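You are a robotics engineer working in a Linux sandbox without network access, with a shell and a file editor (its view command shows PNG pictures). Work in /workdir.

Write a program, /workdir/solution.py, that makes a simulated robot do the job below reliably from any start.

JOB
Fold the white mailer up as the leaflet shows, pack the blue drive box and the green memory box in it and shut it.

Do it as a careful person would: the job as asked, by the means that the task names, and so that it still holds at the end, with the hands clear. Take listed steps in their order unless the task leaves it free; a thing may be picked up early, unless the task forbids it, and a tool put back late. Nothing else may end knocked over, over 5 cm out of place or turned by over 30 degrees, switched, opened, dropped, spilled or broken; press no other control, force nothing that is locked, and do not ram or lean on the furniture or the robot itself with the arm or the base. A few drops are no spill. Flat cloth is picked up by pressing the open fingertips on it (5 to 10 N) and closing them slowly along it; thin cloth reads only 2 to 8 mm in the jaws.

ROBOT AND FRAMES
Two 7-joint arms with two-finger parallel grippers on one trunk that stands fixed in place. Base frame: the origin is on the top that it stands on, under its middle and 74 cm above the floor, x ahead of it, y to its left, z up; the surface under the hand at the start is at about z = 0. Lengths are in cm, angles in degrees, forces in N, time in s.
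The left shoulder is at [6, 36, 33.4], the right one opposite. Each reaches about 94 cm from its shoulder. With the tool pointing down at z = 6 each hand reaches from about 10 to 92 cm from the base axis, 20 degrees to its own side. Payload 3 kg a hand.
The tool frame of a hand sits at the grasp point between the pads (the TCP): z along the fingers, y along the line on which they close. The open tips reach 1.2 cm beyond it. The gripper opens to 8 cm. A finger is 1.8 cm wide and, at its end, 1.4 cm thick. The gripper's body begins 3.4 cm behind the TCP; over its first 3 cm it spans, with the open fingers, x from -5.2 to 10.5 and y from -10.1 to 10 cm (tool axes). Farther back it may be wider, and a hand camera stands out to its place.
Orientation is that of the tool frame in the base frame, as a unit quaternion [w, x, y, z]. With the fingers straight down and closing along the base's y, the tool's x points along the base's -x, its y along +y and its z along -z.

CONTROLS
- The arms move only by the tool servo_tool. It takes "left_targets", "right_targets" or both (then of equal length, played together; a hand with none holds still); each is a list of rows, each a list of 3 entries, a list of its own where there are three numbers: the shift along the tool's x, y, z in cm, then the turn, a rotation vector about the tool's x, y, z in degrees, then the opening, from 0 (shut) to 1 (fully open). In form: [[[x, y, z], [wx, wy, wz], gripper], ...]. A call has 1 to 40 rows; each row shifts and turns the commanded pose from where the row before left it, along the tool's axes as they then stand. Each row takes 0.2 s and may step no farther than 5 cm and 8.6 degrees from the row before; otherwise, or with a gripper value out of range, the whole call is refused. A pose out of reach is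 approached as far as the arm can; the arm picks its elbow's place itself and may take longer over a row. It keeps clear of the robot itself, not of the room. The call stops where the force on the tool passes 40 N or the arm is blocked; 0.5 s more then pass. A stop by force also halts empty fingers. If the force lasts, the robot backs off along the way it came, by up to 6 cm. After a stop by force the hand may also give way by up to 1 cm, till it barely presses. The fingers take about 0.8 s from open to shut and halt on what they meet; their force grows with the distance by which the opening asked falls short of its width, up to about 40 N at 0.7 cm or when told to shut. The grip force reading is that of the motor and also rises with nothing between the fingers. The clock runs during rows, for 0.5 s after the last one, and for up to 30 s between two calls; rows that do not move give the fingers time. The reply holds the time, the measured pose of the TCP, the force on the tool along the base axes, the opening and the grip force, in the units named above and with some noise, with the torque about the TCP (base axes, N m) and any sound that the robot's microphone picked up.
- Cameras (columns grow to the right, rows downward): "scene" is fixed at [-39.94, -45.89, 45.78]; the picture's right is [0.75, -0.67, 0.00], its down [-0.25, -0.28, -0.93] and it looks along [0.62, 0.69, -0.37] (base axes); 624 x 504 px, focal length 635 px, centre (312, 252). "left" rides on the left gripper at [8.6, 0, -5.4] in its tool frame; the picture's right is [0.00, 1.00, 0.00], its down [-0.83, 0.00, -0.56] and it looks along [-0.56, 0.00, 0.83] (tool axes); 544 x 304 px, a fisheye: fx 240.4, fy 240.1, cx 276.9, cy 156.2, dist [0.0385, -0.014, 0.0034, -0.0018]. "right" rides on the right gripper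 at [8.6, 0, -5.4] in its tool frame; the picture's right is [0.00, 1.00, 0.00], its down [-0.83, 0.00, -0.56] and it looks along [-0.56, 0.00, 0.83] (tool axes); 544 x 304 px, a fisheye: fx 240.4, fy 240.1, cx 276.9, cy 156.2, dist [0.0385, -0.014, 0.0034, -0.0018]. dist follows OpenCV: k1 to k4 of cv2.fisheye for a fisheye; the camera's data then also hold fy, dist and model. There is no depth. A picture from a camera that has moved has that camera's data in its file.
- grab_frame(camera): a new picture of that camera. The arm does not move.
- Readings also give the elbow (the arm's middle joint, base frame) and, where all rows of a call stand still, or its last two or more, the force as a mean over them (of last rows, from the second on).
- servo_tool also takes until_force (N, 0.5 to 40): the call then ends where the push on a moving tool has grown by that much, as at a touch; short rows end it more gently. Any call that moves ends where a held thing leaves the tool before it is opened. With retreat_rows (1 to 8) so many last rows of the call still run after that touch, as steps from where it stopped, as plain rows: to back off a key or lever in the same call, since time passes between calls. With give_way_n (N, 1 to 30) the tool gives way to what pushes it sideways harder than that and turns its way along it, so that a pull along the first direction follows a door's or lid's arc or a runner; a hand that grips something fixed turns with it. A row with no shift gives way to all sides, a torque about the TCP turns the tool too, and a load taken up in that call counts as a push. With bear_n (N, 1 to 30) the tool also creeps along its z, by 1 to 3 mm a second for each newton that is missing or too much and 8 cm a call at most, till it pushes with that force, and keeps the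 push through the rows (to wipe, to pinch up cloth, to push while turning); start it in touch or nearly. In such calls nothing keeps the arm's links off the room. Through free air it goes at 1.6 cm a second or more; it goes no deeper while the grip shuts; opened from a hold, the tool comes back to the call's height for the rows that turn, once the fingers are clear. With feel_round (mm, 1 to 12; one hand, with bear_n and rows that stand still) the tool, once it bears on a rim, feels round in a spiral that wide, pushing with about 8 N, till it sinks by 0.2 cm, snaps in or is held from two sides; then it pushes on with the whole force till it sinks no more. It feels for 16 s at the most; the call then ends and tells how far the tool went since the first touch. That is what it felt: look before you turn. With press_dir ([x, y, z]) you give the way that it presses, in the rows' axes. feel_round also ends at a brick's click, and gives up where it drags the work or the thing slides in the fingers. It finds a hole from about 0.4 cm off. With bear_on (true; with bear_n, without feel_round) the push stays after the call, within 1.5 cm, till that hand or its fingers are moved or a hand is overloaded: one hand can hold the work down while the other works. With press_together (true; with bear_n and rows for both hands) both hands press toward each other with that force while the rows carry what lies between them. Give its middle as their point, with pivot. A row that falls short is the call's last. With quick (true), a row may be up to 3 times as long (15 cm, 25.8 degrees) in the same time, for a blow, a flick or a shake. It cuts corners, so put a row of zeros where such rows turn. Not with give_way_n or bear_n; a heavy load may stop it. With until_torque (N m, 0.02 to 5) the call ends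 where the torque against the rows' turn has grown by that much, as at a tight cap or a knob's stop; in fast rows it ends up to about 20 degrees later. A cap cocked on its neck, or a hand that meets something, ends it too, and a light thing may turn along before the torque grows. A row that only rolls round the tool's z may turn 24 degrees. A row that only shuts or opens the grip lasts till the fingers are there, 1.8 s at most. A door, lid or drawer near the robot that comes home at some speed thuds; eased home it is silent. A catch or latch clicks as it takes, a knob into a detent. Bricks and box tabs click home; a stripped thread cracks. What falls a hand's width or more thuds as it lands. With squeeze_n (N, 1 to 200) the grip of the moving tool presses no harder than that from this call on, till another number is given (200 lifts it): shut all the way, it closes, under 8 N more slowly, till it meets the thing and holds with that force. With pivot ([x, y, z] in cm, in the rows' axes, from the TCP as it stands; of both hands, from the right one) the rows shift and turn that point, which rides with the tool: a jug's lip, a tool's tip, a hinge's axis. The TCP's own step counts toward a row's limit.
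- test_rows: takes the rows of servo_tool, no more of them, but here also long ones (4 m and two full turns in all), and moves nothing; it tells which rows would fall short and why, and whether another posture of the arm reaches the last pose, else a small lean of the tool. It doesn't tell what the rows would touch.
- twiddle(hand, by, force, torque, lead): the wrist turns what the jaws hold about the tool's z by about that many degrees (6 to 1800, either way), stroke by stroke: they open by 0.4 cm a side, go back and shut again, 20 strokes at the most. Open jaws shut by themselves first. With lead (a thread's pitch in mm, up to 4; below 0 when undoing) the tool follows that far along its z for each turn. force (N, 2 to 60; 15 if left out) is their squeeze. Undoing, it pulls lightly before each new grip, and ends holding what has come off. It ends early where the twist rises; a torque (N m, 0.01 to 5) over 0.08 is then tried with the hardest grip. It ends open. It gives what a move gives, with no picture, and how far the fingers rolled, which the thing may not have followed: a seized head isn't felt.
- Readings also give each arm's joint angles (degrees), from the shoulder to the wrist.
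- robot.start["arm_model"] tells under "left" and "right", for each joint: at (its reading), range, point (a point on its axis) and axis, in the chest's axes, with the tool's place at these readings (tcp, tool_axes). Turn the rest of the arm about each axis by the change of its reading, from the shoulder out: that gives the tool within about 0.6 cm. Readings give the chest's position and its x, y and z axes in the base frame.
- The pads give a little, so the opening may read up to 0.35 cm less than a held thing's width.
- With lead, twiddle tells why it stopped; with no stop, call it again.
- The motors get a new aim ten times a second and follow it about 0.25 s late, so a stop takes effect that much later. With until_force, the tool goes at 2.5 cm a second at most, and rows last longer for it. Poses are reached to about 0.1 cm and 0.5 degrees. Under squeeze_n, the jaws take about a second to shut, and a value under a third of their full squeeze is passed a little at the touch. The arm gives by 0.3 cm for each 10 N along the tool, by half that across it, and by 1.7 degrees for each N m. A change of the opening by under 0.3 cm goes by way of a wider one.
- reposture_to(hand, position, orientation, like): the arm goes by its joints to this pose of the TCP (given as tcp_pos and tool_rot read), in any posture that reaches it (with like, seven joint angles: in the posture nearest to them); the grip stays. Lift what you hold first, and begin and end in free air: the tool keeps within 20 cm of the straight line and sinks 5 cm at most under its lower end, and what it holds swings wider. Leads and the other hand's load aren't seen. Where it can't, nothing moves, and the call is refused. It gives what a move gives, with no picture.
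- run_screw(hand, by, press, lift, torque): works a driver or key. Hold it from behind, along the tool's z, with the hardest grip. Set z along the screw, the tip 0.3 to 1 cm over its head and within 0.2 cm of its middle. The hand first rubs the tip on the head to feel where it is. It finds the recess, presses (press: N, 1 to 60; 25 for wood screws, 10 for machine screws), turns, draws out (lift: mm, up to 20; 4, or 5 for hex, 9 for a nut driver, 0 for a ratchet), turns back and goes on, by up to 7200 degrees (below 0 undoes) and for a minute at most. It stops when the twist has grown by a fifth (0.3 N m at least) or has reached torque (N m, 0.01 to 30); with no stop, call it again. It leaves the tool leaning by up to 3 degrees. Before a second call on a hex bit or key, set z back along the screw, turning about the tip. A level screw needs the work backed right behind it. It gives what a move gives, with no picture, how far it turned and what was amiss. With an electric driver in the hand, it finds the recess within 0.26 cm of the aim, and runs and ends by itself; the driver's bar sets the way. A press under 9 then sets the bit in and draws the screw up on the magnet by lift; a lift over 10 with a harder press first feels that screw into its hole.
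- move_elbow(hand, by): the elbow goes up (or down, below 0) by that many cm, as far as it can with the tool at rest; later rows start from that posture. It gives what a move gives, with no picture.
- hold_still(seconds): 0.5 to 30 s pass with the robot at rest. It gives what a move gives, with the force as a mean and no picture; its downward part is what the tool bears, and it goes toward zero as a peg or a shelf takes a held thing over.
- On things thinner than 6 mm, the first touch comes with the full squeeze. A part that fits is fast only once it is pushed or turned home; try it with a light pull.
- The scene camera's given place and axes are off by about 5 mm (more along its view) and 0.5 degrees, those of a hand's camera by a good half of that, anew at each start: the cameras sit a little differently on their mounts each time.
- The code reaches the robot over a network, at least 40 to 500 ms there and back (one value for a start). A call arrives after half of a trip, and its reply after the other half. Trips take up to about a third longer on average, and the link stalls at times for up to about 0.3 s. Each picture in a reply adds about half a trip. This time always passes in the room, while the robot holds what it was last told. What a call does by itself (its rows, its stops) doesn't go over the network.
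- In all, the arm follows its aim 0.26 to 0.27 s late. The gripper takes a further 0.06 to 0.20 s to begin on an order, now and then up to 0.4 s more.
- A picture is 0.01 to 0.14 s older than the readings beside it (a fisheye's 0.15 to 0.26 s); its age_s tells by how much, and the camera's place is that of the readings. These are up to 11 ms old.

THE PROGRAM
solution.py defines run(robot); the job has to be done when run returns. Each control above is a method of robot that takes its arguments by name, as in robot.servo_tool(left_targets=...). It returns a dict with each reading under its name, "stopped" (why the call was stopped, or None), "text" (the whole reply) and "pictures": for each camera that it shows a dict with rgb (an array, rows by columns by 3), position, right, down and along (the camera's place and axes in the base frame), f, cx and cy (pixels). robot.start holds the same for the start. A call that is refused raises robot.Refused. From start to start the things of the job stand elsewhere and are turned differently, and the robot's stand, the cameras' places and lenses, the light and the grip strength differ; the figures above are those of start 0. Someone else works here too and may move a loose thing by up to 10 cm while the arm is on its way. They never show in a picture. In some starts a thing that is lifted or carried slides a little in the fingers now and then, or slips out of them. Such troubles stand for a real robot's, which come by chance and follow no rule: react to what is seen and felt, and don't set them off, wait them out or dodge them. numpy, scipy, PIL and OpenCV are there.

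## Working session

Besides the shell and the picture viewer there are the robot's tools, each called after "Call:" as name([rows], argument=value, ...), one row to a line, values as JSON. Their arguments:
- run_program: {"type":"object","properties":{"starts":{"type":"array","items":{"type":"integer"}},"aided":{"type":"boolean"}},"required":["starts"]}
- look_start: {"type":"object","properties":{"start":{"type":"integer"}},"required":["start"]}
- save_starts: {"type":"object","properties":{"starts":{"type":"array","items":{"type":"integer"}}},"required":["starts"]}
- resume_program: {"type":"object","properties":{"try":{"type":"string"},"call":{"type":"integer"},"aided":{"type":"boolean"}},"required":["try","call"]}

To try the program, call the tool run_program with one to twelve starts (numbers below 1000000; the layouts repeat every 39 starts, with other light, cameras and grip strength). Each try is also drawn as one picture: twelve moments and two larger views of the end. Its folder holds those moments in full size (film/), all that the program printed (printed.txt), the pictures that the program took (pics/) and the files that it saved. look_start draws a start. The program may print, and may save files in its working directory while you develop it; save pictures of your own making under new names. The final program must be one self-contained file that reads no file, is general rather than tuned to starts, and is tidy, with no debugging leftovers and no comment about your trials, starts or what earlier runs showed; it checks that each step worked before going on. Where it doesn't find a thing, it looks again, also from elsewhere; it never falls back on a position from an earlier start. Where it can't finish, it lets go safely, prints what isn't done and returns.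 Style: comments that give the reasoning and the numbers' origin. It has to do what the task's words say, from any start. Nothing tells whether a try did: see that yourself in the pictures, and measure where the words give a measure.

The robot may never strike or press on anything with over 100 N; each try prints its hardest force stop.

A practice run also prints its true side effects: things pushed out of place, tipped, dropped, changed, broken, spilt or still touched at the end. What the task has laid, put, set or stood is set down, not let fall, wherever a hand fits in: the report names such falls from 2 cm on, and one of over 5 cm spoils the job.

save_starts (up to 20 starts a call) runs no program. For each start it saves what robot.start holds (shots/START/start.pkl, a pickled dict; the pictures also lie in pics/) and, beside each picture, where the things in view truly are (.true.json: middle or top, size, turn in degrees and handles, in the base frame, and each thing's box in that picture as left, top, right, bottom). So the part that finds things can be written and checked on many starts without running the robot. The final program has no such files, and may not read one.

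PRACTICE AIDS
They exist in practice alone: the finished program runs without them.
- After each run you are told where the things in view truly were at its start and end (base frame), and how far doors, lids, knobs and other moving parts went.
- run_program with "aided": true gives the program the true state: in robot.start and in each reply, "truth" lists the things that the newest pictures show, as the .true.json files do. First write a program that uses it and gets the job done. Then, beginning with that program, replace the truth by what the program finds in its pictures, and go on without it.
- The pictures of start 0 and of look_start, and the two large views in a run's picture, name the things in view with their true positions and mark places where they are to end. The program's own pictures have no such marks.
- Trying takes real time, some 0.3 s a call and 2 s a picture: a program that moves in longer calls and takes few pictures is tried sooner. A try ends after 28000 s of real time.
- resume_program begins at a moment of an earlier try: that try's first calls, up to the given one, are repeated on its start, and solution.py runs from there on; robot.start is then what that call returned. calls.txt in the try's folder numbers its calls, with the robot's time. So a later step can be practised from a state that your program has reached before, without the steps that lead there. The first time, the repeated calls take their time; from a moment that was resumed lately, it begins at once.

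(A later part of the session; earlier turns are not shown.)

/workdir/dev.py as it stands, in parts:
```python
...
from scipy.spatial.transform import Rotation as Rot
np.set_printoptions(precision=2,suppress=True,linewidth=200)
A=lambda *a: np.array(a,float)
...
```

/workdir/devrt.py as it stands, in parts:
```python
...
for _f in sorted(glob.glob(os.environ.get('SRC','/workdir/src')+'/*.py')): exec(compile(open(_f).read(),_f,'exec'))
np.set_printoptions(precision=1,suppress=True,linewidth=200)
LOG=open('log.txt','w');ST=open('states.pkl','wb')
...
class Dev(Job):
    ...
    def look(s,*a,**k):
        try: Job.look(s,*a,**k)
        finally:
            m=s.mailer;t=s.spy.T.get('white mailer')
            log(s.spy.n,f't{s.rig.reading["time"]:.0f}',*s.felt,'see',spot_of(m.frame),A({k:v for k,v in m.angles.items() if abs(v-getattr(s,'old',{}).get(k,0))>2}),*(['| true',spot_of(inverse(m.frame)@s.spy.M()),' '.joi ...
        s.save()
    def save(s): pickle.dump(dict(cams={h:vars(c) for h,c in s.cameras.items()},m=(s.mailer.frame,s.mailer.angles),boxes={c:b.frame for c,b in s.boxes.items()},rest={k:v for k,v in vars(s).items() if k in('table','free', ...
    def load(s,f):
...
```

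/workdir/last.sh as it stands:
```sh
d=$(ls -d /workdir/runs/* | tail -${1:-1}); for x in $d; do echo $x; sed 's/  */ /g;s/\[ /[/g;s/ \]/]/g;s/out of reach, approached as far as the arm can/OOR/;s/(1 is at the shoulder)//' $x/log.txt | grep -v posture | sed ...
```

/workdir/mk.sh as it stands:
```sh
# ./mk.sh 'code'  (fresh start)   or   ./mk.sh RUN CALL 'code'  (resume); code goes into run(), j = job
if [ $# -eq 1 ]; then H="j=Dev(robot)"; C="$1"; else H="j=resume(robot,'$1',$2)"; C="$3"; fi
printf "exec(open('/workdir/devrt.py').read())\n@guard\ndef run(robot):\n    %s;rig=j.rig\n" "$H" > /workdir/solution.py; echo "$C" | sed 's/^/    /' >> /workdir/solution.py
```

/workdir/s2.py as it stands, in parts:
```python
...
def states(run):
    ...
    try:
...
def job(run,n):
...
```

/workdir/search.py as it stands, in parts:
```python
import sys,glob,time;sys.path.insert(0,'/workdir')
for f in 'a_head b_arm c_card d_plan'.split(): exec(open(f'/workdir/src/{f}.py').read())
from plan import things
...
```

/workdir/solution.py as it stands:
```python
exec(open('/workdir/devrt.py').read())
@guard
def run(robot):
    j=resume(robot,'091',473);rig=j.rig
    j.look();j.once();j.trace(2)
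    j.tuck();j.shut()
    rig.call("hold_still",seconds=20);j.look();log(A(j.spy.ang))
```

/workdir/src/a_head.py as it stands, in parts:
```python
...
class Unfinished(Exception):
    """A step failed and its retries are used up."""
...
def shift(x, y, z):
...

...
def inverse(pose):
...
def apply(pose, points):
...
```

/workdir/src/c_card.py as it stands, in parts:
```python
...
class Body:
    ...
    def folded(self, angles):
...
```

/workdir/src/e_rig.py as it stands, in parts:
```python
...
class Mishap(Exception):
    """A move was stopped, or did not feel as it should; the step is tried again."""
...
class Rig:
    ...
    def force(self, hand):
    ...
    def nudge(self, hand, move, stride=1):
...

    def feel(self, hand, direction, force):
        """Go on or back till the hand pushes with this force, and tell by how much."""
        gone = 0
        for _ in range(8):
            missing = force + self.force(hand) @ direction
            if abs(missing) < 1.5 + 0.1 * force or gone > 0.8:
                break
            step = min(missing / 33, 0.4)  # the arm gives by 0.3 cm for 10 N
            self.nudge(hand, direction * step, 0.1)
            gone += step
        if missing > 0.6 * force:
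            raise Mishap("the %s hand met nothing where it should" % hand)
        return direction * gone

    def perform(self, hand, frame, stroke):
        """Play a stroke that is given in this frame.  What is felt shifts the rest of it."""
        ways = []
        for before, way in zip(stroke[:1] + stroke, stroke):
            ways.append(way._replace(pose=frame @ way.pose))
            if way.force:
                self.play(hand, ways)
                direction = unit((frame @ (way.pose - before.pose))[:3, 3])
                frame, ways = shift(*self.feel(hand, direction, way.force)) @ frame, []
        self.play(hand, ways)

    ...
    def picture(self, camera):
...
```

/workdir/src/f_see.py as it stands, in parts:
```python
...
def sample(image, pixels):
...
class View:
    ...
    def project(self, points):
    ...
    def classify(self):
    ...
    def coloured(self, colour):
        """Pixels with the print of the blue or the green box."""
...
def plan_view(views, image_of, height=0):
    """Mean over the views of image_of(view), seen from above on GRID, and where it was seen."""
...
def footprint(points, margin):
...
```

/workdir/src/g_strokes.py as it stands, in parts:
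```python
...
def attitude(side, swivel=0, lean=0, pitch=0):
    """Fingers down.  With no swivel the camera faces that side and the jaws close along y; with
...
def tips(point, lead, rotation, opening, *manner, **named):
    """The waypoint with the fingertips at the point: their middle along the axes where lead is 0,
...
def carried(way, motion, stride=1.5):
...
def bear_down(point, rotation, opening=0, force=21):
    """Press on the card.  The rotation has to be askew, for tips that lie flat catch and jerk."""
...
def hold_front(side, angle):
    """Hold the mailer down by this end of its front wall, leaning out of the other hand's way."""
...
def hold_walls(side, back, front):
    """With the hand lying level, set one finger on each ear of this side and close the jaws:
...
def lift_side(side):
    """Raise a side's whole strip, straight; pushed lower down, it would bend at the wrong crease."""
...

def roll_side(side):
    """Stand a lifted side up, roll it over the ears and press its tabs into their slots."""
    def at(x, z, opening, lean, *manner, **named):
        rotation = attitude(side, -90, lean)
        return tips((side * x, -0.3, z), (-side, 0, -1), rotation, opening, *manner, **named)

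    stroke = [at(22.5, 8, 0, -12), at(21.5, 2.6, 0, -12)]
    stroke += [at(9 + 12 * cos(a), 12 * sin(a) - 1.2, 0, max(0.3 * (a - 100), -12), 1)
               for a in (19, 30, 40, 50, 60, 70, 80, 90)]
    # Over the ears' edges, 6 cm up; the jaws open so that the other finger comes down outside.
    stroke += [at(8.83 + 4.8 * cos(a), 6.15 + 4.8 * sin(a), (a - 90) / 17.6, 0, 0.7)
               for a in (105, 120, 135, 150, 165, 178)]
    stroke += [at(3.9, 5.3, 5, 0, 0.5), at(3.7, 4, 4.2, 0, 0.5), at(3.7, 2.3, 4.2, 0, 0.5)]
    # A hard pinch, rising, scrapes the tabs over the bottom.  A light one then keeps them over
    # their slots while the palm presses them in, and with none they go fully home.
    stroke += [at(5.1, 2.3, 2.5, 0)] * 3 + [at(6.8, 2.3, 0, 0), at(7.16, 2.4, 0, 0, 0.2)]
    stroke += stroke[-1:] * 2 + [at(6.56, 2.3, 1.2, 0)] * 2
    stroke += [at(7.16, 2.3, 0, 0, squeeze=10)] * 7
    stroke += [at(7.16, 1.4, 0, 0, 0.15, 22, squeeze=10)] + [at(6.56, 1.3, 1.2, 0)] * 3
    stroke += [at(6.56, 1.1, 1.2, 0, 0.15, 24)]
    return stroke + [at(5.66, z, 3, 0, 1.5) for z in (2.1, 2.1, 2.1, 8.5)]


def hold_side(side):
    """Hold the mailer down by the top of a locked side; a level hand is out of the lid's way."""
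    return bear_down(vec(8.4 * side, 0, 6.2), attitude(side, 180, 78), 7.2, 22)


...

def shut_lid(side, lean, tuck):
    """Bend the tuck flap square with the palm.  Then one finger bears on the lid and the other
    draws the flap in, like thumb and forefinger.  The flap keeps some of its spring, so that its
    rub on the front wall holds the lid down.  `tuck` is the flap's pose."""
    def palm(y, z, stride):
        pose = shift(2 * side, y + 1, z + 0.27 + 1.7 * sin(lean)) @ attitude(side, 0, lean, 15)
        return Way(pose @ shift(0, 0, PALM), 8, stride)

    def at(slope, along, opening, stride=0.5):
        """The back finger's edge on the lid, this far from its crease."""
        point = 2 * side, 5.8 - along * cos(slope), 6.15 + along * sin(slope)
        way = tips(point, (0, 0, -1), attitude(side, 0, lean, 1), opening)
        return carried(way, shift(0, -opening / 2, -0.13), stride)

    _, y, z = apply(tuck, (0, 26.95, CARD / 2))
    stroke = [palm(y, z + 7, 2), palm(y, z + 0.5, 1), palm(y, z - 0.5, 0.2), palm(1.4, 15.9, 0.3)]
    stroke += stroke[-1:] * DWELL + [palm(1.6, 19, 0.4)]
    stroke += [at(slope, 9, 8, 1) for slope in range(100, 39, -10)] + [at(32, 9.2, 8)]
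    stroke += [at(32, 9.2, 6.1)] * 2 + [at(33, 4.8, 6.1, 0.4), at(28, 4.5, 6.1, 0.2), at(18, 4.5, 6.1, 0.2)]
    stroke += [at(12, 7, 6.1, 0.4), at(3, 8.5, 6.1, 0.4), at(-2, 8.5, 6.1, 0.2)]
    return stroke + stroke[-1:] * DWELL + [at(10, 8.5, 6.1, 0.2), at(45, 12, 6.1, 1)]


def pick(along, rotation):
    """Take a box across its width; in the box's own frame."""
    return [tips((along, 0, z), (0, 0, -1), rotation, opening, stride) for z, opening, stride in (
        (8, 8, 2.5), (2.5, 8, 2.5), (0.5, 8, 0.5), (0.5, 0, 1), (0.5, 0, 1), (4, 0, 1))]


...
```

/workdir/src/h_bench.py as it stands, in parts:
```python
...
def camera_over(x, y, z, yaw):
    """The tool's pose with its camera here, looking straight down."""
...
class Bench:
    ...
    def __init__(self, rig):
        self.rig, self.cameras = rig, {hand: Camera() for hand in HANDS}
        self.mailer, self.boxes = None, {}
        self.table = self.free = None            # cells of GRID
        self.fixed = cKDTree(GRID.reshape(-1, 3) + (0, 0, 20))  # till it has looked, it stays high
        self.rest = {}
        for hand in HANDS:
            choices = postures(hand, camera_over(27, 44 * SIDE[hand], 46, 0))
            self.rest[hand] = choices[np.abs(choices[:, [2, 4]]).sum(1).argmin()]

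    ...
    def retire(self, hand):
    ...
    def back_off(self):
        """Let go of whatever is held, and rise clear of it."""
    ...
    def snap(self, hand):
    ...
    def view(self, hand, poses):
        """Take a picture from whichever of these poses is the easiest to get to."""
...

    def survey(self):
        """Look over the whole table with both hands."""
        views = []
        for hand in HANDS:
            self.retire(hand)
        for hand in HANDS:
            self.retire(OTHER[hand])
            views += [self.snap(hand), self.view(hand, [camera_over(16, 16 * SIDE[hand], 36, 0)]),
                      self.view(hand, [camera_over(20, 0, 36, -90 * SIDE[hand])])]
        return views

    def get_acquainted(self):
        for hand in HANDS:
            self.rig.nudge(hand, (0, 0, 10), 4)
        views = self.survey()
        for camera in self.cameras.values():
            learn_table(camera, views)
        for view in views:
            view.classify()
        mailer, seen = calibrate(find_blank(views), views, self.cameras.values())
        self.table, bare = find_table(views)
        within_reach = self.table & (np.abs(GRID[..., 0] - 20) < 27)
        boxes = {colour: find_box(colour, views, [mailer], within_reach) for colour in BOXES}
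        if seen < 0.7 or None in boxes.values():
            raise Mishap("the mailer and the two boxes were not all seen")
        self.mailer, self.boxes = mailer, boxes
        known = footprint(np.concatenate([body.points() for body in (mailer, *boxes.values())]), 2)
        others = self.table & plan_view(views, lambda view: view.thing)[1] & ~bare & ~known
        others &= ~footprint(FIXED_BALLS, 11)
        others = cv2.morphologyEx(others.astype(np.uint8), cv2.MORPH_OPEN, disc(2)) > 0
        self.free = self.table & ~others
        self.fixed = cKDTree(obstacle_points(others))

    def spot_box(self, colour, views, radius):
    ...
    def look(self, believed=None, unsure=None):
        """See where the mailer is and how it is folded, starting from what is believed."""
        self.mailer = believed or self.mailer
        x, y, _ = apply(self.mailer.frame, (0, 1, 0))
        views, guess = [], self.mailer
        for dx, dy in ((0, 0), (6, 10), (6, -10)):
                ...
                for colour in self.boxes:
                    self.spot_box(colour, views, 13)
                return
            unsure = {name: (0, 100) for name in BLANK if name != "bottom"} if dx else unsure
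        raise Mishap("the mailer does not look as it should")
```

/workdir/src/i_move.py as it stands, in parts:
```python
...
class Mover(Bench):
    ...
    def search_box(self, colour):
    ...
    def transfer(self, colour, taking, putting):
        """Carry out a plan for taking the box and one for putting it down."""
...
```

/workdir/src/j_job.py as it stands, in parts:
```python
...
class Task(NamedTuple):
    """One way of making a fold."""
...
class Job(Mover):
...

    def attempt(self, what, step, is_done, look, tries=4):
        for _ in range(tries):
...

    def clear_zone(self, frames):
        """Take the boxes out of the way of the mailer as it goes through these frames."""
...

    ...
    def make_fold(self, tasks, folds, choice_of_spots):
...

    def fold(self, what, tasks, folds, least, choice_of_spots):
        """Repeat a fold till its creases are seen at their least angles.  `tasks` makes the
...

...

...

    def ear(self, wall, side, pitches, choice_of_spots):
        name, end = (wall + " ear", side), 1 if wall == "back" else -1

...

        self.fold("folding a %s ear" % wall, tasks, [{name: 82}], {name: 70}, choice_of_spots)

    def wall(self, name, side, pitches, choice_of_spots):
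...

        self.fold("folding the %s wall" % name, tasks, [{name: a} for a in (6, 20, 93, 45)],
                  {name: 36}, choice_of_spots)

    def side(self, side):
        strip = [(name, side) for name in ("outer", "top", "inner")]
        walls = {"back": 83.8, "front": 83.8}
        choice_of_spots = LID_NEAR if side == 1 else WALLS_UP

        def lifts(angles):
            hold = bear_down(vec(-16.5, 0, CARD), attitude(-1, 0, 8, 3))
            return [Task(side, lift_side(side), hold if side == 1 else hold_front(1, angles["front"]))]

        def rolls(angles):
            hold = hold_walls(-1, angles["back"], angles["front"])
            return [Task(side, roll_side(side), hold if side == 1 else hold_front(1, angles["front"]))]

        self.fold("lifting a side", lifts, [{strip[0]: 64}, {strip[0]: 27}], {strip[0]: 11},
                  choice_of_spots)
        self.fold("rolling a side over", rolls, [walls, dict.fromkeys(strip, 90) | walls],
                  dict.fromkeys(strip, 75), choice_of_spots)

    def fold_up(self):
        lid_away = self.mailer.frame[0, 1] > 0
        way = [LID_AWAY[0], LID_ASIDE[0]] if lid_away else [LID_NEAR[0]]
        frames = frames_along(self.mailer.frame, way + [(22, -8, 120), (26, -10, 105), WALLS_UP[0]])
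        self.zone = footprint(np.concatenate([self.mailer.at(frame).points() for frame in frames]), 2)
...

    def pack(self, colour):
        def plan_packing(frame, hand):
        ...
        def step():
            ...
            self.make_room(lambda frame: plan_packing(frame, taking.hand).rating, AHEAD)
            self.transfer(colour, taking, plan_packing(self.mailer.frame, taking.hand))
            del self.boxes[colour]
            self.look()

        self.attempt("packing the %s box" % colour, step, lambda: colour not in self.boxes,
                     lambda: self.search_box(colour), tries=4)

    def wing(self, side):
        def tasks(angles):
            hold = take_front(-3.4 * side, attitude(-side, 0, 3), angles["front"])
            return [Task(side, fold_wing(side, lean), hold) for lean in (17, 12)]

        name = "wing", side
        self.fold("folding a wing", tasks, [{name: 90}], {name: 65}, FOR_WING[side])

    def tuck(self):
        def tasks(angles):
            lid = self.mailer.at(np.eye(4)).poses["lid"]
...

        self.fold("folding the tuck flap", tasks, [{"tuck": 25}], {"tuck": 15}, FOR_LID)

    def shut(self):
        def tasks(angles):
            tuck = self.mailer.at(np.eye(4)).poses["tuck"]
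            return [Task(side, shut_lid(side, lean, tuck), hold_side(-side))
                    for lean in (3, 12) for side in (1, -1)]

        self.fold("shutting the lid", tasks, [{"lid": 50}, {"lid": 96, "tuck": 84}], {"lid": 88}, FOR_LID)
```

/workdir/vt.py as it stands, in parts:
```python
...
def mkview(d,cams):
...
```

Call:
resume_program(try="091_start8", call=473, aided=true)

```text
start 8: the program ran to its end; ended at 1259 s after 58 calls; force stops 0; side effects: none; picture: runs/093_start8/film.png
truly, at the start (base frame, cm): white mailer middle [8.9, -17.5, 0.2], turned -74.0 degrees; blue drive box middle [20.0, 11.1, 0.8], turned -78.0 degrees; white mailer inside top [9.3, -17.3, 0.3], turned -74.0 degrees; green memory box middle [34.5, -42.1, 0.8], turned -82.0 degrees; mailer leaflet middle [48.9, -5.1, 13.3], turned -70.0 degrees; mug middle [63.0, -65.0, 4.8], turned -50.0 degrees; insulating tape middle [66.0, -51.0, 1.0], turned -90.0 degrees; white mailer right lid wing middle [27.5, -22.4, 0.2], turned to 0.0 degrees (shut 90.0, open 0.0); white mailer right inner wall middle [13.8, -35.1, 0.2], turned to 0.0 degrees (shut 90.0, open 0.0); white mailer right back ear middle [19.7, -25.7, 0.2], turned to 0.0 degrees (shut 90.0, open 0.0); white mailer right wall top middle [13.0, -32.0, 0.2], turned to 0.0 degrees (shut 90.0, open 0.0); white mailer tuck flap middle [32.3, -10.9, 0.2], turned to -0.0 degrees (shut 90.0, open 0.0); white mailer right outer wall middle [12.1, -28.8, 0.2], turned to -0.0 degrees (shut 90.0, open 0.0)
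truly, at the end (base frame, cm): white mailer middle [20.0, 0.0, 0.2], turned 70.0 degrees; blue drive box middle [17.8, 0.5, 2.7], turned -120.0 degrees; white mailer inside top [19.6, 0.1, 0.3], turned 70.0 degrees; green memory box middle [19.0, -0.2, 1.1], turned -21.0 degrees; white mailer right wall top middle [22.9, 8.0, 6.1], turned to 86.7 degrees (shut 90.0, open 0.0); white mailer lid middle [19.2, 0.2, 5.9], turned to 97.8 degrees (shut 90.0, open 0.0); white mailer right lid wing middle [21.8, 7.2, 3.7], turned to 97.4 degrees (shut 90.0, open 0.0); white mailer right inner wall middle [22.8, 7.6, 3.2], turned to 92.6 degrees (shut 90.0, open 0.0); white mailer left wall top middle [17.0, -8.0, 6.1], turned to 87.8 degrees (shut 90.0, open 0.0); white mailer back wall middle [14.6, 2.0, 3.1], turned to 84.1 degrees (shut 90.0, open 0.0); white mailer right outer wall middle [23.0, 8.3, 3.1], turned to 89.5 degrees (shut 90.0, open 0.0); white mailer tuck flap middle [24.4, -1.7, 3.1], turned to 80.7 degrees (shut 90.0, open 0.0); white mailer front wall middle [25.3, -2.0, 3.1], turned to 83.7 degrees (shut 90.0, open 0.0); white mailer left lid wing middle [16.5, -7.0, 3.7], turned to 88.9 degrees (shut 90.0, open 0.0); white mailer left inner wall middle [17.1, -7.7, 3.2], turned to 91.5 degrees (shut 90.0, open 0.0); white mailer left outer wall middle [16.9, -8.3, 3.1], turned to 89.5 degrees (shut 90.0, open 0.0)
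truly, parts that move: white mailer right lid wing turns from 90 (shut) to 0 (open) degrees: 0 at the start, 0 to 97.6 on the way, 97.4 at the end; white mailer right inner wall turns from 90 (shut) to 0 (open) degrees: 0 at the start, 0 to 92.7 on the way, 92.6 at the end; white mailer right back ear turns from 90 (shut) to 0 (open) degrees: 0 at the start, 0 to 89.4 on the way, 89.4 at the end; white mailer right wall top turns from 90 (shut) to 0 (open) degrees: 0 at the start, 0 to 86.8 on the way, 86.7 at the end; white mailer tuck flap turns from 90 (shut) to 0 (open) degrees: -0 at the start, -0 to 100.9 on the way, 80.7 at the end; white mailer right outer wall turns from 90 (shut) to 0 (open) degrees: -0 at the start, -0 to 89.5 on the way, 89.5 at the end; white mailer lid turns from 90 (shut) to 0 (open) degrees: 4.9 at the start, 1.9 to 97.8 on the way, 97.8 at the end; white mailer left lid wing turns from 90 (shut) to 0 (open) degrees: 86.5 at the start, 86.5 to 88.9 on the way, 88.9 at the end
```

```bash
cd /workdir && ./last.sh
```

```text
/workdir/runs/093_start8
475 t1118 see [22. -5.6 62.2] | true [0. -0.1 -0.2] rfe89
480 w1 o0 r:[-2.5 -5.9 4.] F[-1. -1. -0.] w3.2 ri93 rfe89 rbe89
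481 w4 o1 r:[-0.2 -3.9 4.] F[-0. -0. -0.] w0.3 [2. 2.2 3.8] 
482 w8 o-1 r:[2.2 -1.8 4.] F[-0. 0. -1.] w3.2 [4. 4.4 7.8] 
483 w9 o0 r:[2.2 -2.3 8.3] F[1. 0. -0.] w3.2 [4. 4.4 7.8] 
486 t1142 right 2.3 see [19.9 0.1 70.] | true [-0. -0.1 -0.] rfe89 rbe89
490 w1 o-0 l:[8.5 0.1 7.7] F[-0. -0. -1.] w7.2 
491 w2 o-0 l:[8.4 0. 7.] F[2. -1. 28.] w7.2 
493 w1 o22 r:[-2.1 6.1 18.8] F[-0. -0. 1.] w5.0 
494 w4 o20 r:[-2.1 5.6 18.8] F[-0. -1. 0.] w0.2 T9
495 w6 o21 r:[-2.1 4.9 18.6] F[-2. -2. 2.] w0.2 T29
496 w28 o21 r:[-2. 4.2 18.1] F[-5. -0. 5.] w0.2 T50
497 w30 o21 r:[-2. 5.1 18.6] F[-3. 0. 2.] w0.2 T27
498 w34 o20 r:[-2. 2.6 23.6] F[-1. -0. -1.] w5.0 
504 t1178 right 2.2 l22:-0.19 see [19.9 0.1 69.7] T27 | true [-0. -0.1 0.3] rfe89 rbe89
508 w1 o-1 l:[8.3 0. 7.7] F[-0. 0. 0.] w7.2 
509 w2 o0 l:[8.2 0. 7.] F[1. -3. 28.] w7.2 
511 w1 o20 r:[-1.8 5.9 17.4] F[0. 0. 0.] w8.0 
513 w23 o21 r:[-1.9 3.5 11.8] F[-0. -2. 1.] w8.0 T101 L2
514 w25 o20 r:[-2.1 3.3 15.] F[0. 0. 1.] w8.0 T58
515 w27 o20 r:[-2. 0.2 15.] F[-0. 1. 1.] w8.0 L19
516 w29 o20 r:[-2. -2.8 14.] F[0. 1. 1.] w8.0 L35
517 w31 o20 r:[-2. -5.2 11.9] F[-1. 1. 2.] w8.0 L55
518 w34 o21 r:[-2. -5.2 11.1] F[-0. -0. 1.] w6.1 L62
519 w36 o20 r:[-2.1 -1.4 8.5] F[-3. -4. 7.] w6.1 T97 L66
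520 w38 o20 r:[-2.1 -4.2 7.7] F[-0. -0. 0.] w6.1 T89 L84
521 w60 o20 r:[-2.1 -5.9 5.9] F[-1. -1. 2.] w6.1 T81 L98
522 w62 o20 r:[-2.1 -5.8 14.7] F[1. -0. 1.] w6.1 
528 t1237 right 2.1 l22:-0.19 see [20. 0. 69.6] L95 T84 | true [0. -0. 0.4] rfe89 rbe89
531 t1259 see [20. 0.1 69.6] | true [-0. -0. 0.4] rfe89 rbe89
T81 lw89 L98 rw97 lt88 rt87 li92 lo90 F84 B84 ri93 rfe89 rbe89 ro90
```

View /workdir/runs/093_start8/film.png

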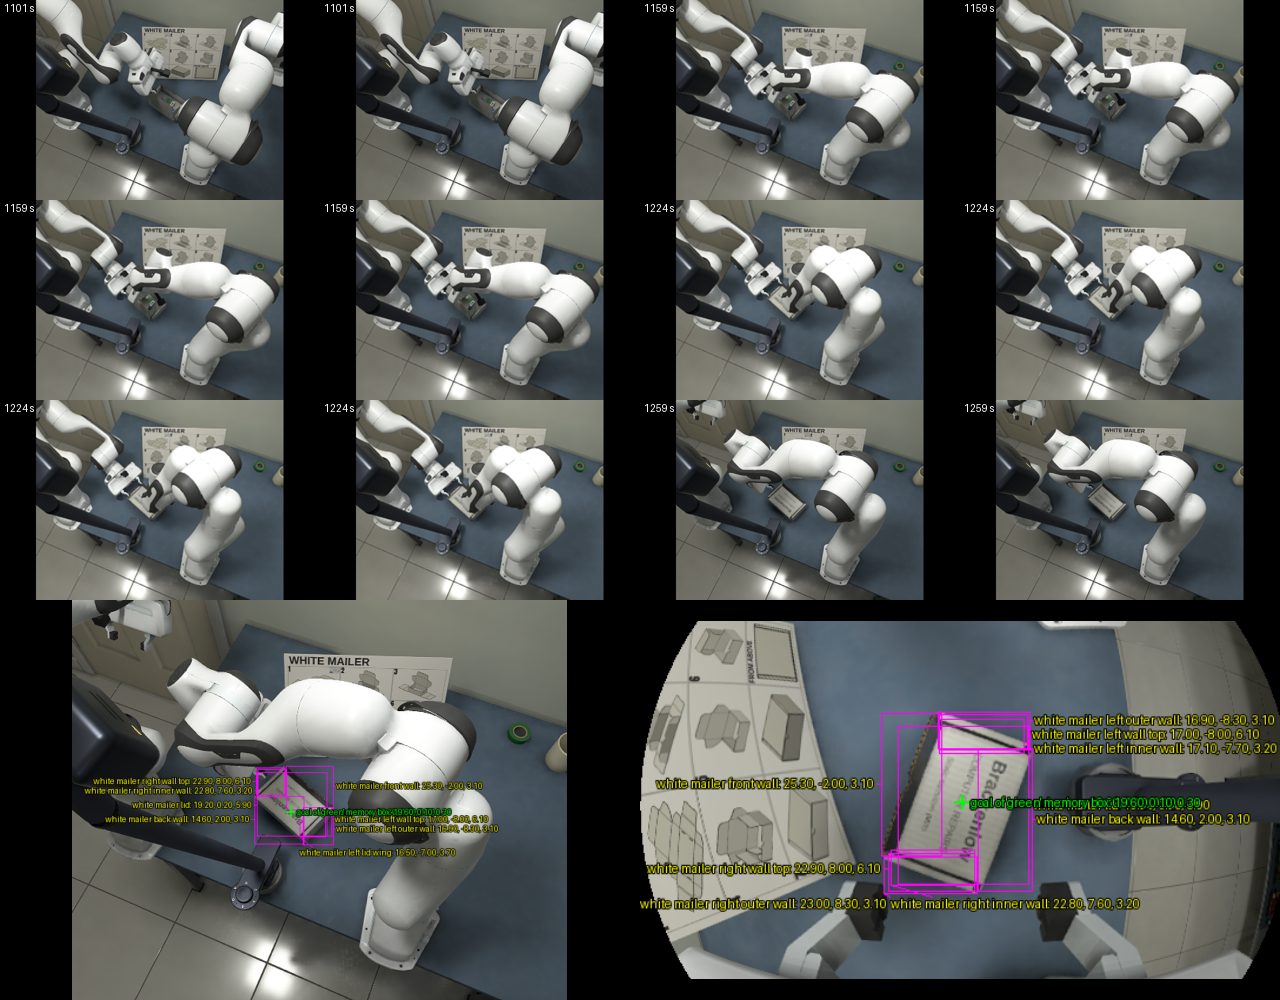

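```bash
cd /workdir && ls runs/089*/pic*.pkl runs/089*/job*.pkl runs/093*/pic*.pkl && cat > t2.py <<'E'
from s2 import *
ims=[]
for run,ns in(('089',None),('093',None)):
  for f in sorted(glob.glob(f'runs/{run}*/job*.pkl')):
    n=int(f[-7:-4]);j=job(run,n);d=pickle.load(open(f.replace('job','pic'),'rb'));v=mkview(d,j.cameras).classify()
    ins=footprint(apply(j.mailer.frame,BLANK['bottom'].points*(.85,.9,1)),0)
    print(run,n,[round(float(plan_view([v],lambda v:v.coloured(c),2.5)[0][ins].sum()),1) for c in BOXES])
    c=v.project(j.mailer.frame[:3,3]).astype(int);im=np.pad(v.picture['rgb'][:,:,::-1],((100,100),(100,100),(0,0)))[c[1]:c[1]+200,c[0]:c[0]+200];ims.append(cv2.resize(im,None,fx=1.6,fy=1.6))
ims=ims[:8];cv2.imwrite('/tmp/a.png',np.vstack([np.hstack(ims[:4]),np.hstack(ims[4:8])]))
E
python t2.py
```

```text
runs/089_start8/job321.pkl
runs/089_start8/job370.pkl
runs/089_start8/job384.pkl
runs/089_start8/job392.pkl
runs/089_start8/job418.pkl
runs/089_start8/pic321.pkl
runs/089_start8/pic325.pkl
runs/089_start8/pic331.pkl
runs/089_start8/pic334.pkl
runs/089_start8/pic349.pkl
runs/089_start8/pic352.pkl
runs/089_start8/pic359.pkl
runs/089_start8/pic362.pkl
runs/089_start8/pic370.pkl
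runs/089_start8/pic374.pkl
runs/089_start8/pic384.pkl
runs/089_start8/pic392.pkl
runs/089_start8/pic418.pkl
runs/093_start8/pic475.pkl
runs/093_start8/pic486.pkl
runs/093_start8/pic504.pkl
runs/093_start8/pic528.pkl
runs/093_start8/pic531.pkl
089 321 [0.0, 0.0]
089 370 [0.0, 3.7]
089 384 [5.1, 0.0]
089 392 [7.9, 0.0]
089 418 [1.3, 0.0]
093 475 [6.7, 0.0]
093 486 [5.9, 1.0]
093 504 [7.2, 0.2]
093 528 [0.0, 0.0]
093 531 [0.0, 0.0]
```

View /tmp/a.png

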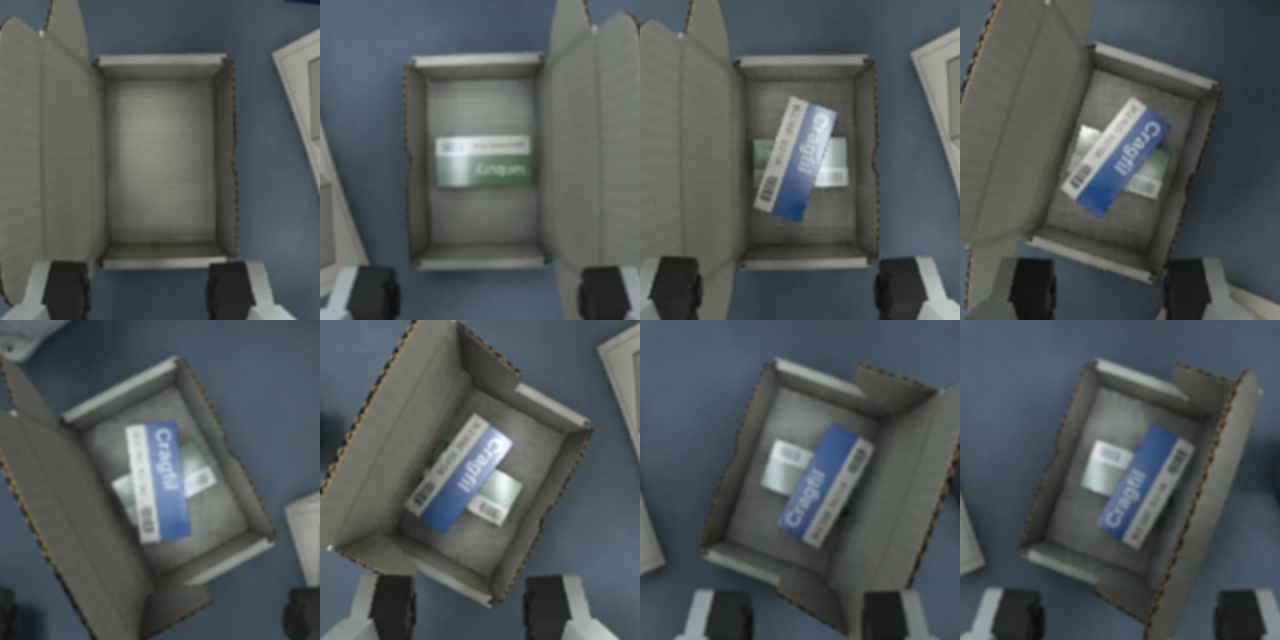

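```bash
cd /workdir && cat >> src/f_see.py <<'E'
def print_inside(view, mailer, colour):
    """How many square cm of this box's print are seen in the open mailer.  Gloss washes the print
    out there, so it is compared with the card round it."""
    spots = np.mgrid[-7:7.1:0.5, -4.5:4.6:0.5, 2.5:3].reshape(3, -1).T
    channel, least = (0, 0.35) if colour == "blue" else (1, 0.09)
    hues = sample(view.hue[..., channel].copy(), view.project(apply(mailer.frame, spots)))
    return np.sum(hues - np.median(hues) > least) / 4


E
sed -i 's/print(run,n,\[round.*/print(run,n,[print_inside(v,j.mailer,c) for c in BOXES])/' t2.py && python t2.py
```

```text
089 321 [np.float64(0.0), np.float64(0.0)]
089 370 [np.float64(0.0), np.float64(12.5)]
089 384 [np.float64(11.25), np.float64(0.75)]
089 392 [np.float64(22.75), np.float64(2.25)]
089 418 [np.float64(15.5), np.float64(2.25)]
093 475 [np.float64(13.5), np.float64(0.5)]
093 486 [np.float64(20.0), np.float64(0.5)]
093 504 [np.float64(19.75), np.float64(0.5)]
093 528 [np.float64(0.0), np.float64(0.0)]
093 531 [np.float64(0.0), np.float64(0.0)]
```

```bash
cd /workdir && for r in 084 085 086 087 088; do echo == $r; sed 's/  */ /g;s/\[ /[/g;s/ \]/]/g' runs/$r*/log.txt | grep -v posture | grep -B7 -A5 "click" | cut -c1-150 | head -32; done
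```

```text
== 084
227 w2 o-1 r:[-7.6 1.2 7.6] F[-1. 1. 16.] w8.0 tilt1 rfe78 F42 rt6 ro23 lfe76
229 w4 o-0 r:[-7.7 -0.6 7.] F[-1. -3. 18.] w8.0 B54
230 w8 o-0 r:[-7.7 -0.2 6.4] F[-3. 1. 20.] w3.4 B73 F66
231 w16 o0 r:[-7.7 0.1 5.6] F[-6. 4. 30.] w1.0 B81 F81
234 w8 o18 l:[12.4 -0.2 10.8] F[1. -1. 0.] w0.0 rfe85 B86 ri10 F84 rt21 ro65
235 w17 o16 l:[7.1 -0.3 4.] F[0. 1. 3.] w4.0 rbe90 rfe93 ri33 rt92 ro90
 237>> heard: click, click
237 w35 o15 l:[8.4 -0.2 2.1] F[7. 2. 30.] w0.9 rfe90 ri101 rt80
239 w3 o17 l:[8.3 -0.2 1.6] F[1. 3. 13.] w1.3 ri92 rt88
242 w3 o16 l:[8.5 -0.4 8.3] F[1. 0. -0.] w3.0 
248 t616 left 2.2 r12:-0.13 r20:0.00 r20:-0.04 l22:-0.23 l24:0.45 see [26.4 -9.7 96.8] F84 B85 ro92 rt89 ri90 | true [-0. -0.1 0.2] rbe89 rfe89 lfe79
250 w8 o0 l:[7. -5.9 8.5] F[0. -0. 0.] w3.1 [3.6 0.2 3.2] 
== 085
272 w2 o11 r:[-22.8 -0.3 0.3] F[-1. 2. 7.] w0.0 
275 w28 o9 r:[-23.5 -0.4 10.9] F[0. 0. -0.] w0.0 lfe82 lt4 lo53
281 t698 left 2.3 right 2.0 l10:0.00 r6:0.00 r15:0.00 see [23.9 5.3 108.4] lo26 | true [-0.2 -0. -0.4] rbe89 lt4 rfe89
285 w4 o0 l:[6.3 -5.9 4.1] F[3. -1. 14.] w0.3 lo24
290 w8 o14 r:[-12.4 -0.4 10.7] F[-0. -1. 0.] w0.0 lfe85 li13 lt15 lo67
291 w17 o9 r:[-7.1 -0.4 4.2] F[-2. 0. 3.] w4.2 lbe91 lfe91 li32 lt90 lo89
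293 w35 o11 r:[-8.5 -0.5 1.8] F[-2. 1. 11.] w1.1 li107 lt70
 294>> heard: click, click
 294>> stopped in row 4 (right hand): the force on the tool passed its limit at 40 N (the readings are from after the stop); the commande
 298>> stopped in row 2 (right hand): the force on the tool passed its limit at 40 N (the readings are from after the stop); the commande
 300>> stopped in row 3 (right hand): the force on the tool passed its limit at 52 N (the readings are from after the stop); the commande
! rolling a side over: stopped in row 3 (right hand): the force on the tool passed its limit at 52 N (the readin
301 w1 o4 l:[6.3 -5.9 4.1] F[0. 0. 1.] w1.8 li91 lt88
== 086
== 087
== 088
```

```bash
cd /workdir && sed -n '291,302p' runs/085*/calls.txt | cut -c1-220; cat > t2.py <<'E'
from s2 import *
for run,jn,a,b_,h in(('085',281,291,301,'right'),('084',248,235,242,'left')):
  j=job(run,jn);I=inverse(j.mailer.frame)
  for r in states(run):
    if a<=r['n']<=b_: print(r['n'],apply(I,r[h+'_tcp_pos'])-(0,0,1.22),vec(*r[h+'_contact_force'])@j.mailer.frame[:3,:3],r[h+'_grip_width'],r[h+'_grip_force'])
E
sed -i 's/precision=1/precision=2/' devrt.py; python t2.py; sed -i 's/precision=2/precision=1/' devrt.py
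```

```text
291 726.1 s servo_tool
292 729.5 s servo_tool
293 732.8 s servo_tool
294 734.2 s servo_tool
295 735.6 s servo_tool
296 737.1 s servo_tool
297 738.5 s servo_tool
298 739.5 s servo_tool
299 740.5 s servo_tool
300 741.5 s servo_tool
301 743.1 s servo_tool
302 745.2 s servo_tool
291 [-7.08 -0.42  4.15] [-1.55  0.41  2.9 ] 4.2 0.9
292 [-8.42 -0.39  2.5 ] [-0.16  0.79  2.  ] 1.32 6.3
293 [-8.51 -0.49  1.8 ] [-2.09  1.01 11.1 ] 1.14 5.5
294 [-8.65 -0.45  1.7 ] [ 0.41 -0.03 -0.8 ] 0.96 12.6
295 [-8.68 -0.45  1.7 ] [-2.85  1.58  0.3 ] 0.96 12.3
296 [-8.66 -0.45  1.66] [-4.94  3.22 10.5 ] 0.96 12.2
297 [-8.66 -0.46  1.65] [-3.71  7.24 19.8 ] 0.96 12.7
298 [-8.55 -0.46  1.64] [-0.63 -0.63  0.1 ] 1.93 0.1
299 [-8.57 -0.47  1.59] [-0.32 -0.32  0.3 ] 1.93 0.0
300 [-8.52 -0.47  1.6 ] [-0.54  0.28  2.  ] 1.2 0.1
301 [-8.53 -0.5   1.6 ] [-1.39  1.52  3.9 ] 1.2 0.4
235 [ 6.58 -0.48  3.97] [0.28 0.67 2.6 ] 3.97 0.6
236 [ 8.   -0.36  2.2 ] [ 0.32  0.16 -0.1 ] 1.21 0.1
237 [ 7.97 -0.36  2.14] [ 7.33  2.35 29.6 ] 0.93 23.7
238 [ 7.97 -0.36  2.13] [ 9.73  1.36 25.5 ] 0.93 23.3
239 [ 7.83 -0.31  1.58] [ 1.24  2.77 13.  ] 1.3 2.2
240 [ 7.84 -0.31  1.56] [ 1.49  4.05 20.  ] 1.3 1.7
241 [ 7.82 -0.32  1.55] [ 2.16  3.77 21.9 ] 1.28 2.5
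242 [ 8.   -0.48  8.26] [ 0.82  0.1  -0.2 ] 3.0 0.1
```

```bash
cd /workdir && cat > ed.py <<'E'
def sub(p,*pairs):
    p='/workdir/src/'+p+'.py' if '/' not in p else p;s=open(p).read()
    for a,b in zip(pairs[::2],pairs[1::2]):
        if isinstance(a,tuple):
            i=s.index(a[0]);k=s.index(a[1],i) if a[1] else len(s);s=s[:i]+b+s[k:]
        else:
            assert s.count(a)==1,(s.count(a),a);s=s.replace(a,b)
    open(p,'w').write(s)
E
python - <<'E'
from ed import sub
sub('e_rig',('    def feel(','    def perform'),'''    def feel(self, hand, direction, force):
        """Go on or back till the hand pushes with this force, and tell by how much."""
        start, gone = self.aim[hand].pose, 0
        for _ in range(8):
            missing = force + self.force(hand) @ direction
            if abs(missing) < 1.5 + 0.1 * force or gone > 0.8:
                break
            self.nudge(hand, direction * min(missing / 36, 0.4), 0.1)  # it gives by 0.3 cm for 10 N
            gone = (self.aim[hand].pose - start)[:3, 3] @ direction
        if missing > 0.6 * force:
            raise Mishap("the %s hand met nothing where it should" % hand)
        return direction * gone

''')
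sub('g_strokes',('def roll_side','def hold_side'),'''def roll_side(side, outer, top):
    """Stand a lifted side up, roll it over the ears and press its tabs into their slots.  `outer`
    and `top` are the angles that its first two creases have."""
    def at(x, z, opening, lean, *manner, **named):
        rotation = attitude(side, -90, lean)
        return tips((side * x, -0.3, z), (-side, 0, -1), rotation, opening, *manner, **named)

    if top < 35:
        stroke = [at(22.5, 8, 0, -12), at(21.5, 2.6, 0, -12)]
        stroke += [at(9 + 12 * cos(a), 12 * sin(a) - 1.2, 0, max(0.3 * (a - 100), -12), 1)
                   for a in (19, 30, 40, 50, 60, 70, 80, 90)]
        # Over the ears' edges, 6 cm up; the jaws open so that the other finger comes down outside.
        stroke += [at(8.83 + 4.8 * cos(a), 6.15 + 4.8 * sin(a), (a - 90) / 17.6, 0, 0.7)
                   for a in (105, 120, 135, 150, 165, 178)]
    else:  # it was rolled before and may have sprung back, so the hand leans as it does
        crease = shift(8.83 * side, 0, CARD / 2)
        leans = [crease @ ry(side * (90 - a)) @ inverse(crease) for a in np.linspace(outer, 90, 5)]
        stroke = [carried(at(3.9, 11, 5, 0), leans[0])]
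        stroke += [carried(at(3.9, 5, 5, 0), lean, 0.7) for lean in leans]
    stroke += [at(3.9, 5, 5, 0, 0.5), at(3.7, 4, 4.2, 0, 0.5), at(3.7, 2.3, 4.2, 0, 0.5)]
    # A hard pinch, rising, scrapes the tabs over the bottom.  A light one then keeps them over
    # their slots while the palm presses them in, and with none they go fully home.
    stroke += [at(5.1, 2.3, 2.5, 0)] * 3 + [at(6.8, 2.3, 0, 0), at(7.16, 2.4, 0, 0, 0.2)]
    stroke += stroke[-1:] * 2 + [at(6.56, 2.3, 1.2, 0)] * 2
    stroke += [at(7.16, 2.3, 0, 0, squeeze=10)] * 7
    stroke += [at(7.16, 1.4, 0, 0, 0.15, 22, squeeze=10)] + [at(6.56, 1.4, 1.2, 0)] * 3
    stroke += [at(6.56, 1.3, 1.2, 0, 0.15, 24)]
    return stroke + [at(5.66, z, 3, 0, 1.5) for z in (2.3, 2.3, 2.3, 8.5)]


''',
('def shut_lid','def pick('),'''def square_tuck(side, lean, tuck):
    """Bend the tuck flap to 100 by the palm on its edge; `tuck` is its pose."""
    def palm(y, z, stride):
        pose = shift(2 * side, y + 1, z + 0.27 + 1.7 * sin(lean)) @ attitude(side, 0, lean, 15)
        return Way(pose @ shift(0, 0, PALM), 8, stride)

    _, y, z = apply(tuck, (0, 26.95, CARD / 2))
    stroke = [palm(y, z + 7, 2), palm(y, z + 0.5, 1), palm(y, z - 0.5, 0.2), palm(1.4, 15.9, 0.3)]
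    return stroke + stroke[-1:] * DWELL + [palm(1.6, 19, 0.4)]


def shut_lid(side, lean):
    """One finger bears on the lid and the other draws the tuck flap in, like thumb and forefinger.
    The flap keeps some of its spring, so that its rub on the front wall holds the lid down."""
    def at(slope, along, opening, stride=0.5):
        """The back finger's edge on the lid, this far from its crease."""
        point = 2 * side, 5.8 - along * cos(slope), 6.15 + along * sin(slope)
        way = tips(point, (0, 0, -1), attitude(side, 0, lean, 1), opening)
        return carried(way, shift(0, -opening / 2, -0.13), stride)

    stroke = [at(100, 14, 8, 1)] + [at(slope, 9, 8, 1) for slope in range(100, 39, -10)] + [at(32, 9.2, 8)]
    stroke += [at(32, 9.2, 6.1)] * 2 + [at(33, 4.8, 6.1, 0.4), at(28, 4.5, 6.1, 0.2), at(18, 4.5, 6.1, 0.2)]
    stroke += [at(12, 7, 6.1, 0.4), at(3, 8.5, 6.1, 0.4), at(-0.5, 8.5, 6.1, 0.2)]
    return stroke + stroke[-1:] * DWELL + [at(10, 8.5, 6.1, 0.2), at(45, 12, 6.1, 1)]


''')
sub('h_bench',('    def survey(','        for camera in self.cameras.values():\n            learn'),'''    def survey(self):
        """Look over the whole table with both hands, each time from other places."""
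        views = []
        dx, dy, dz = ((0, 0, 0), (6, 8, 4), (10, -6, 8))[self.surveys % 3]
        self.surveys += 1
        for hand in HANDS:
            self.retire(hand)
        for hand in HANDS:
            self.retire(OTHER[hand])
            views.append(self.snap(hand))
            for x, y, yaw in ((16, 16, 0), (20, 0, -90)):
                pose = camera_over(x + dx, (y + dy) * SIDE[hand], 36 + dz, yaw * SIDE[hand])
                views.append(self.view(hand, [pose]))
        return views

    def get_acquainted(self):
        views = self.survey()
''','        self.rest = {}\n','        self.rest, self.surveys = {}, 0\n')
sub('j_job',('    def attempt(','    def clear_zone'),'''    def attempt(self, what, step, is_done, look, tries=5):
        """Repeat a step till it is done.  After a mishap the hands let go and look again."""
        upset = False
        for tries_left in range(tries, -1, -1):
            try:
                if upset:
                    self.back_off()
                    look()
                upset = False
                if is_done():
                    return
                if tries_left:
                    step()
            except Mishap as mishap:
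                print("%s: %s" % (what, mishap))
                upset = True
        raise Unfinished(what)

''',
('    def side(self','    def fold_up'),'''    def side(self, side):
        outer, top, inner = strip = [(name, side) for name in ("outer", "top", "inner")]
        walls = {"back": 83.8, "front": 83.8}  # they spring out till their ears jam in the side
        choice_of_spots = LID_NEAR if side == 1 else WALLS_UP
        clicks = self.rig.clicks

        def lifts(angles):
            hold = bear_down(vec(-16.5, 0, CARD), attitude(-1, 0, 8, 3))
            return [Task(side, lift_side(side), hold if side == 1 else hold_front(1, angles["front"]))]

        def rolls(angles):
            hold = hold_walls(-1, angles["back"], angles["front"])
            return [Task(side, roll_side(side, angles[outer], angles[top]),
                         hold if side == 1 else hold_front(1, angles["front"]))]

        self.fold("lifting a side", lifts, [{outer: 64}, {outer: 27}], choice_of_spots,
                  lambda angles: angles[outer] > 11)
        self.fold("rolling a side over", rolls, [walls, dict.fromkeys(strip, 90) | walls], choice_of_spots,
                  lambda angles: angles[outer] > 75 and self.rig.clicks >= clicks + 2)
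        self.mailer = self.mailer.folded(dict.fromkeys(strip, 90) | walls)

''',
('    def fold(self','    def ear(self'),'''    def fold(self, what, tasks, folds, choice_of_spots, is_done):
        """Repeat a fold till is_done(angles) holds for the angles that are seen.  tasks(angles)
        gives ways to make it, and the last of `folds` is what should stay of it."""
        unsure = {name: (0, 96) for name in folds[-1]}

        def step():
            self.make_fold(tasks(self.mailer.angles), folds, choice_of_spots)
            self.look(self.mailer.folded(folds[-1]), unsure)

        self.attempt(what, step, lambda: is_done(self.mailer.angles), lambda: self.look(unsure=unsure))

''',
'[{name: 82}], {name: 70}, choice_of_spots)','[{name: 82}], choice_of_spots,\n                  lambda angles: angles[name] > 70)',
'{name: 36}, choice_of_spots)','choice_of_spots, lambda angles: angles[name] > 36)',
'[{name: 90}], {name: 65}, FOR_WING[side])','[{name: 90}], FOR_WING[side], lambda angles: angles[name] > 80)',
'[{"tuck": 25}], {"tuck": 15}, FOR_LID)','[{"tuck": 25}], FOR_LID,\n                  lambda angles: angles["tuck"] > 15)',
('            self.transfer(colour, taking, plan_packing','    def wing('),'''            self.transfer(colour, taking, plan_packing(self.mailer.frame, taking.hand))
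            look()

        def look():
            box = self.boxes.pop(colour)
            try:
                if max(print_inside(view, self.mailer, colour) for view in self.look()) > 3:
                    box = None
            finally:
                if box:
                    self.boxes[colour] = box
            if box:
                self.search_box(colour)

        self.attempt("packing the %s box" % colour, step, lambda: colour not in self.boxes, look, tries=10)

''',
('    def shut(self',None),'''    def shut(self):
        def tasks(angles):
            tuck = self.mailer.at(np.eye(4)).poses["tuck"]
            is_open = angles["lid"] < 20 and angles["tuck"] < 50
            return [Task(side, square_tuck(side, lean, tuck) * int(is_open) + shut_lid(side, lean),
                         hold_side(-side)) for lean in (3, 12) for side in (1, -1)]

        self.fold("shutting the lid", tasks, [{"lid": 50}, {"lid": 96, "tuck": 84}], FOR_LID,
                  lambda angles: angles["lid"] > 88 and angles["tuck"] > 60)

    def find_things(self):
        for hand in HANDS:
            self.rig.nudge(hand, (0, 0, 10), 4)
        self.attempt("finding the things", self.get_acquainted, lambda: self.free is not None, lambda: None)

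    def pack_both(self):
        for colour in ("green", "blue"):
            self.pack(colour)

    def close_up(self):
        for side in (-1, 1):
            self.wing(side)
        self.tuck()
        self.shut()

    def stand_back(self):
        self.back_off()
        for hand in HANDS:
            self.retire(hand)


''')
sub('/workdir/devrt.py','        try: Job.look(s,*a,**k)\n','        try: o=Job.look(s,*a,**k)\n','        s.save()\n    def save','        s.save();return o\n    def save')
sub('h_bench','''                    self.spot_box(colour, views, 13)
                return
''','''                    self.spot_box(colour, views, 13)
                return views
''')
E
./mk.sh 'j.find_things();j.fold_up();j.pack_both();j.close_up();j.stand_back();log("END",A(j.spy.ang))'
```

```text
(no output)
```

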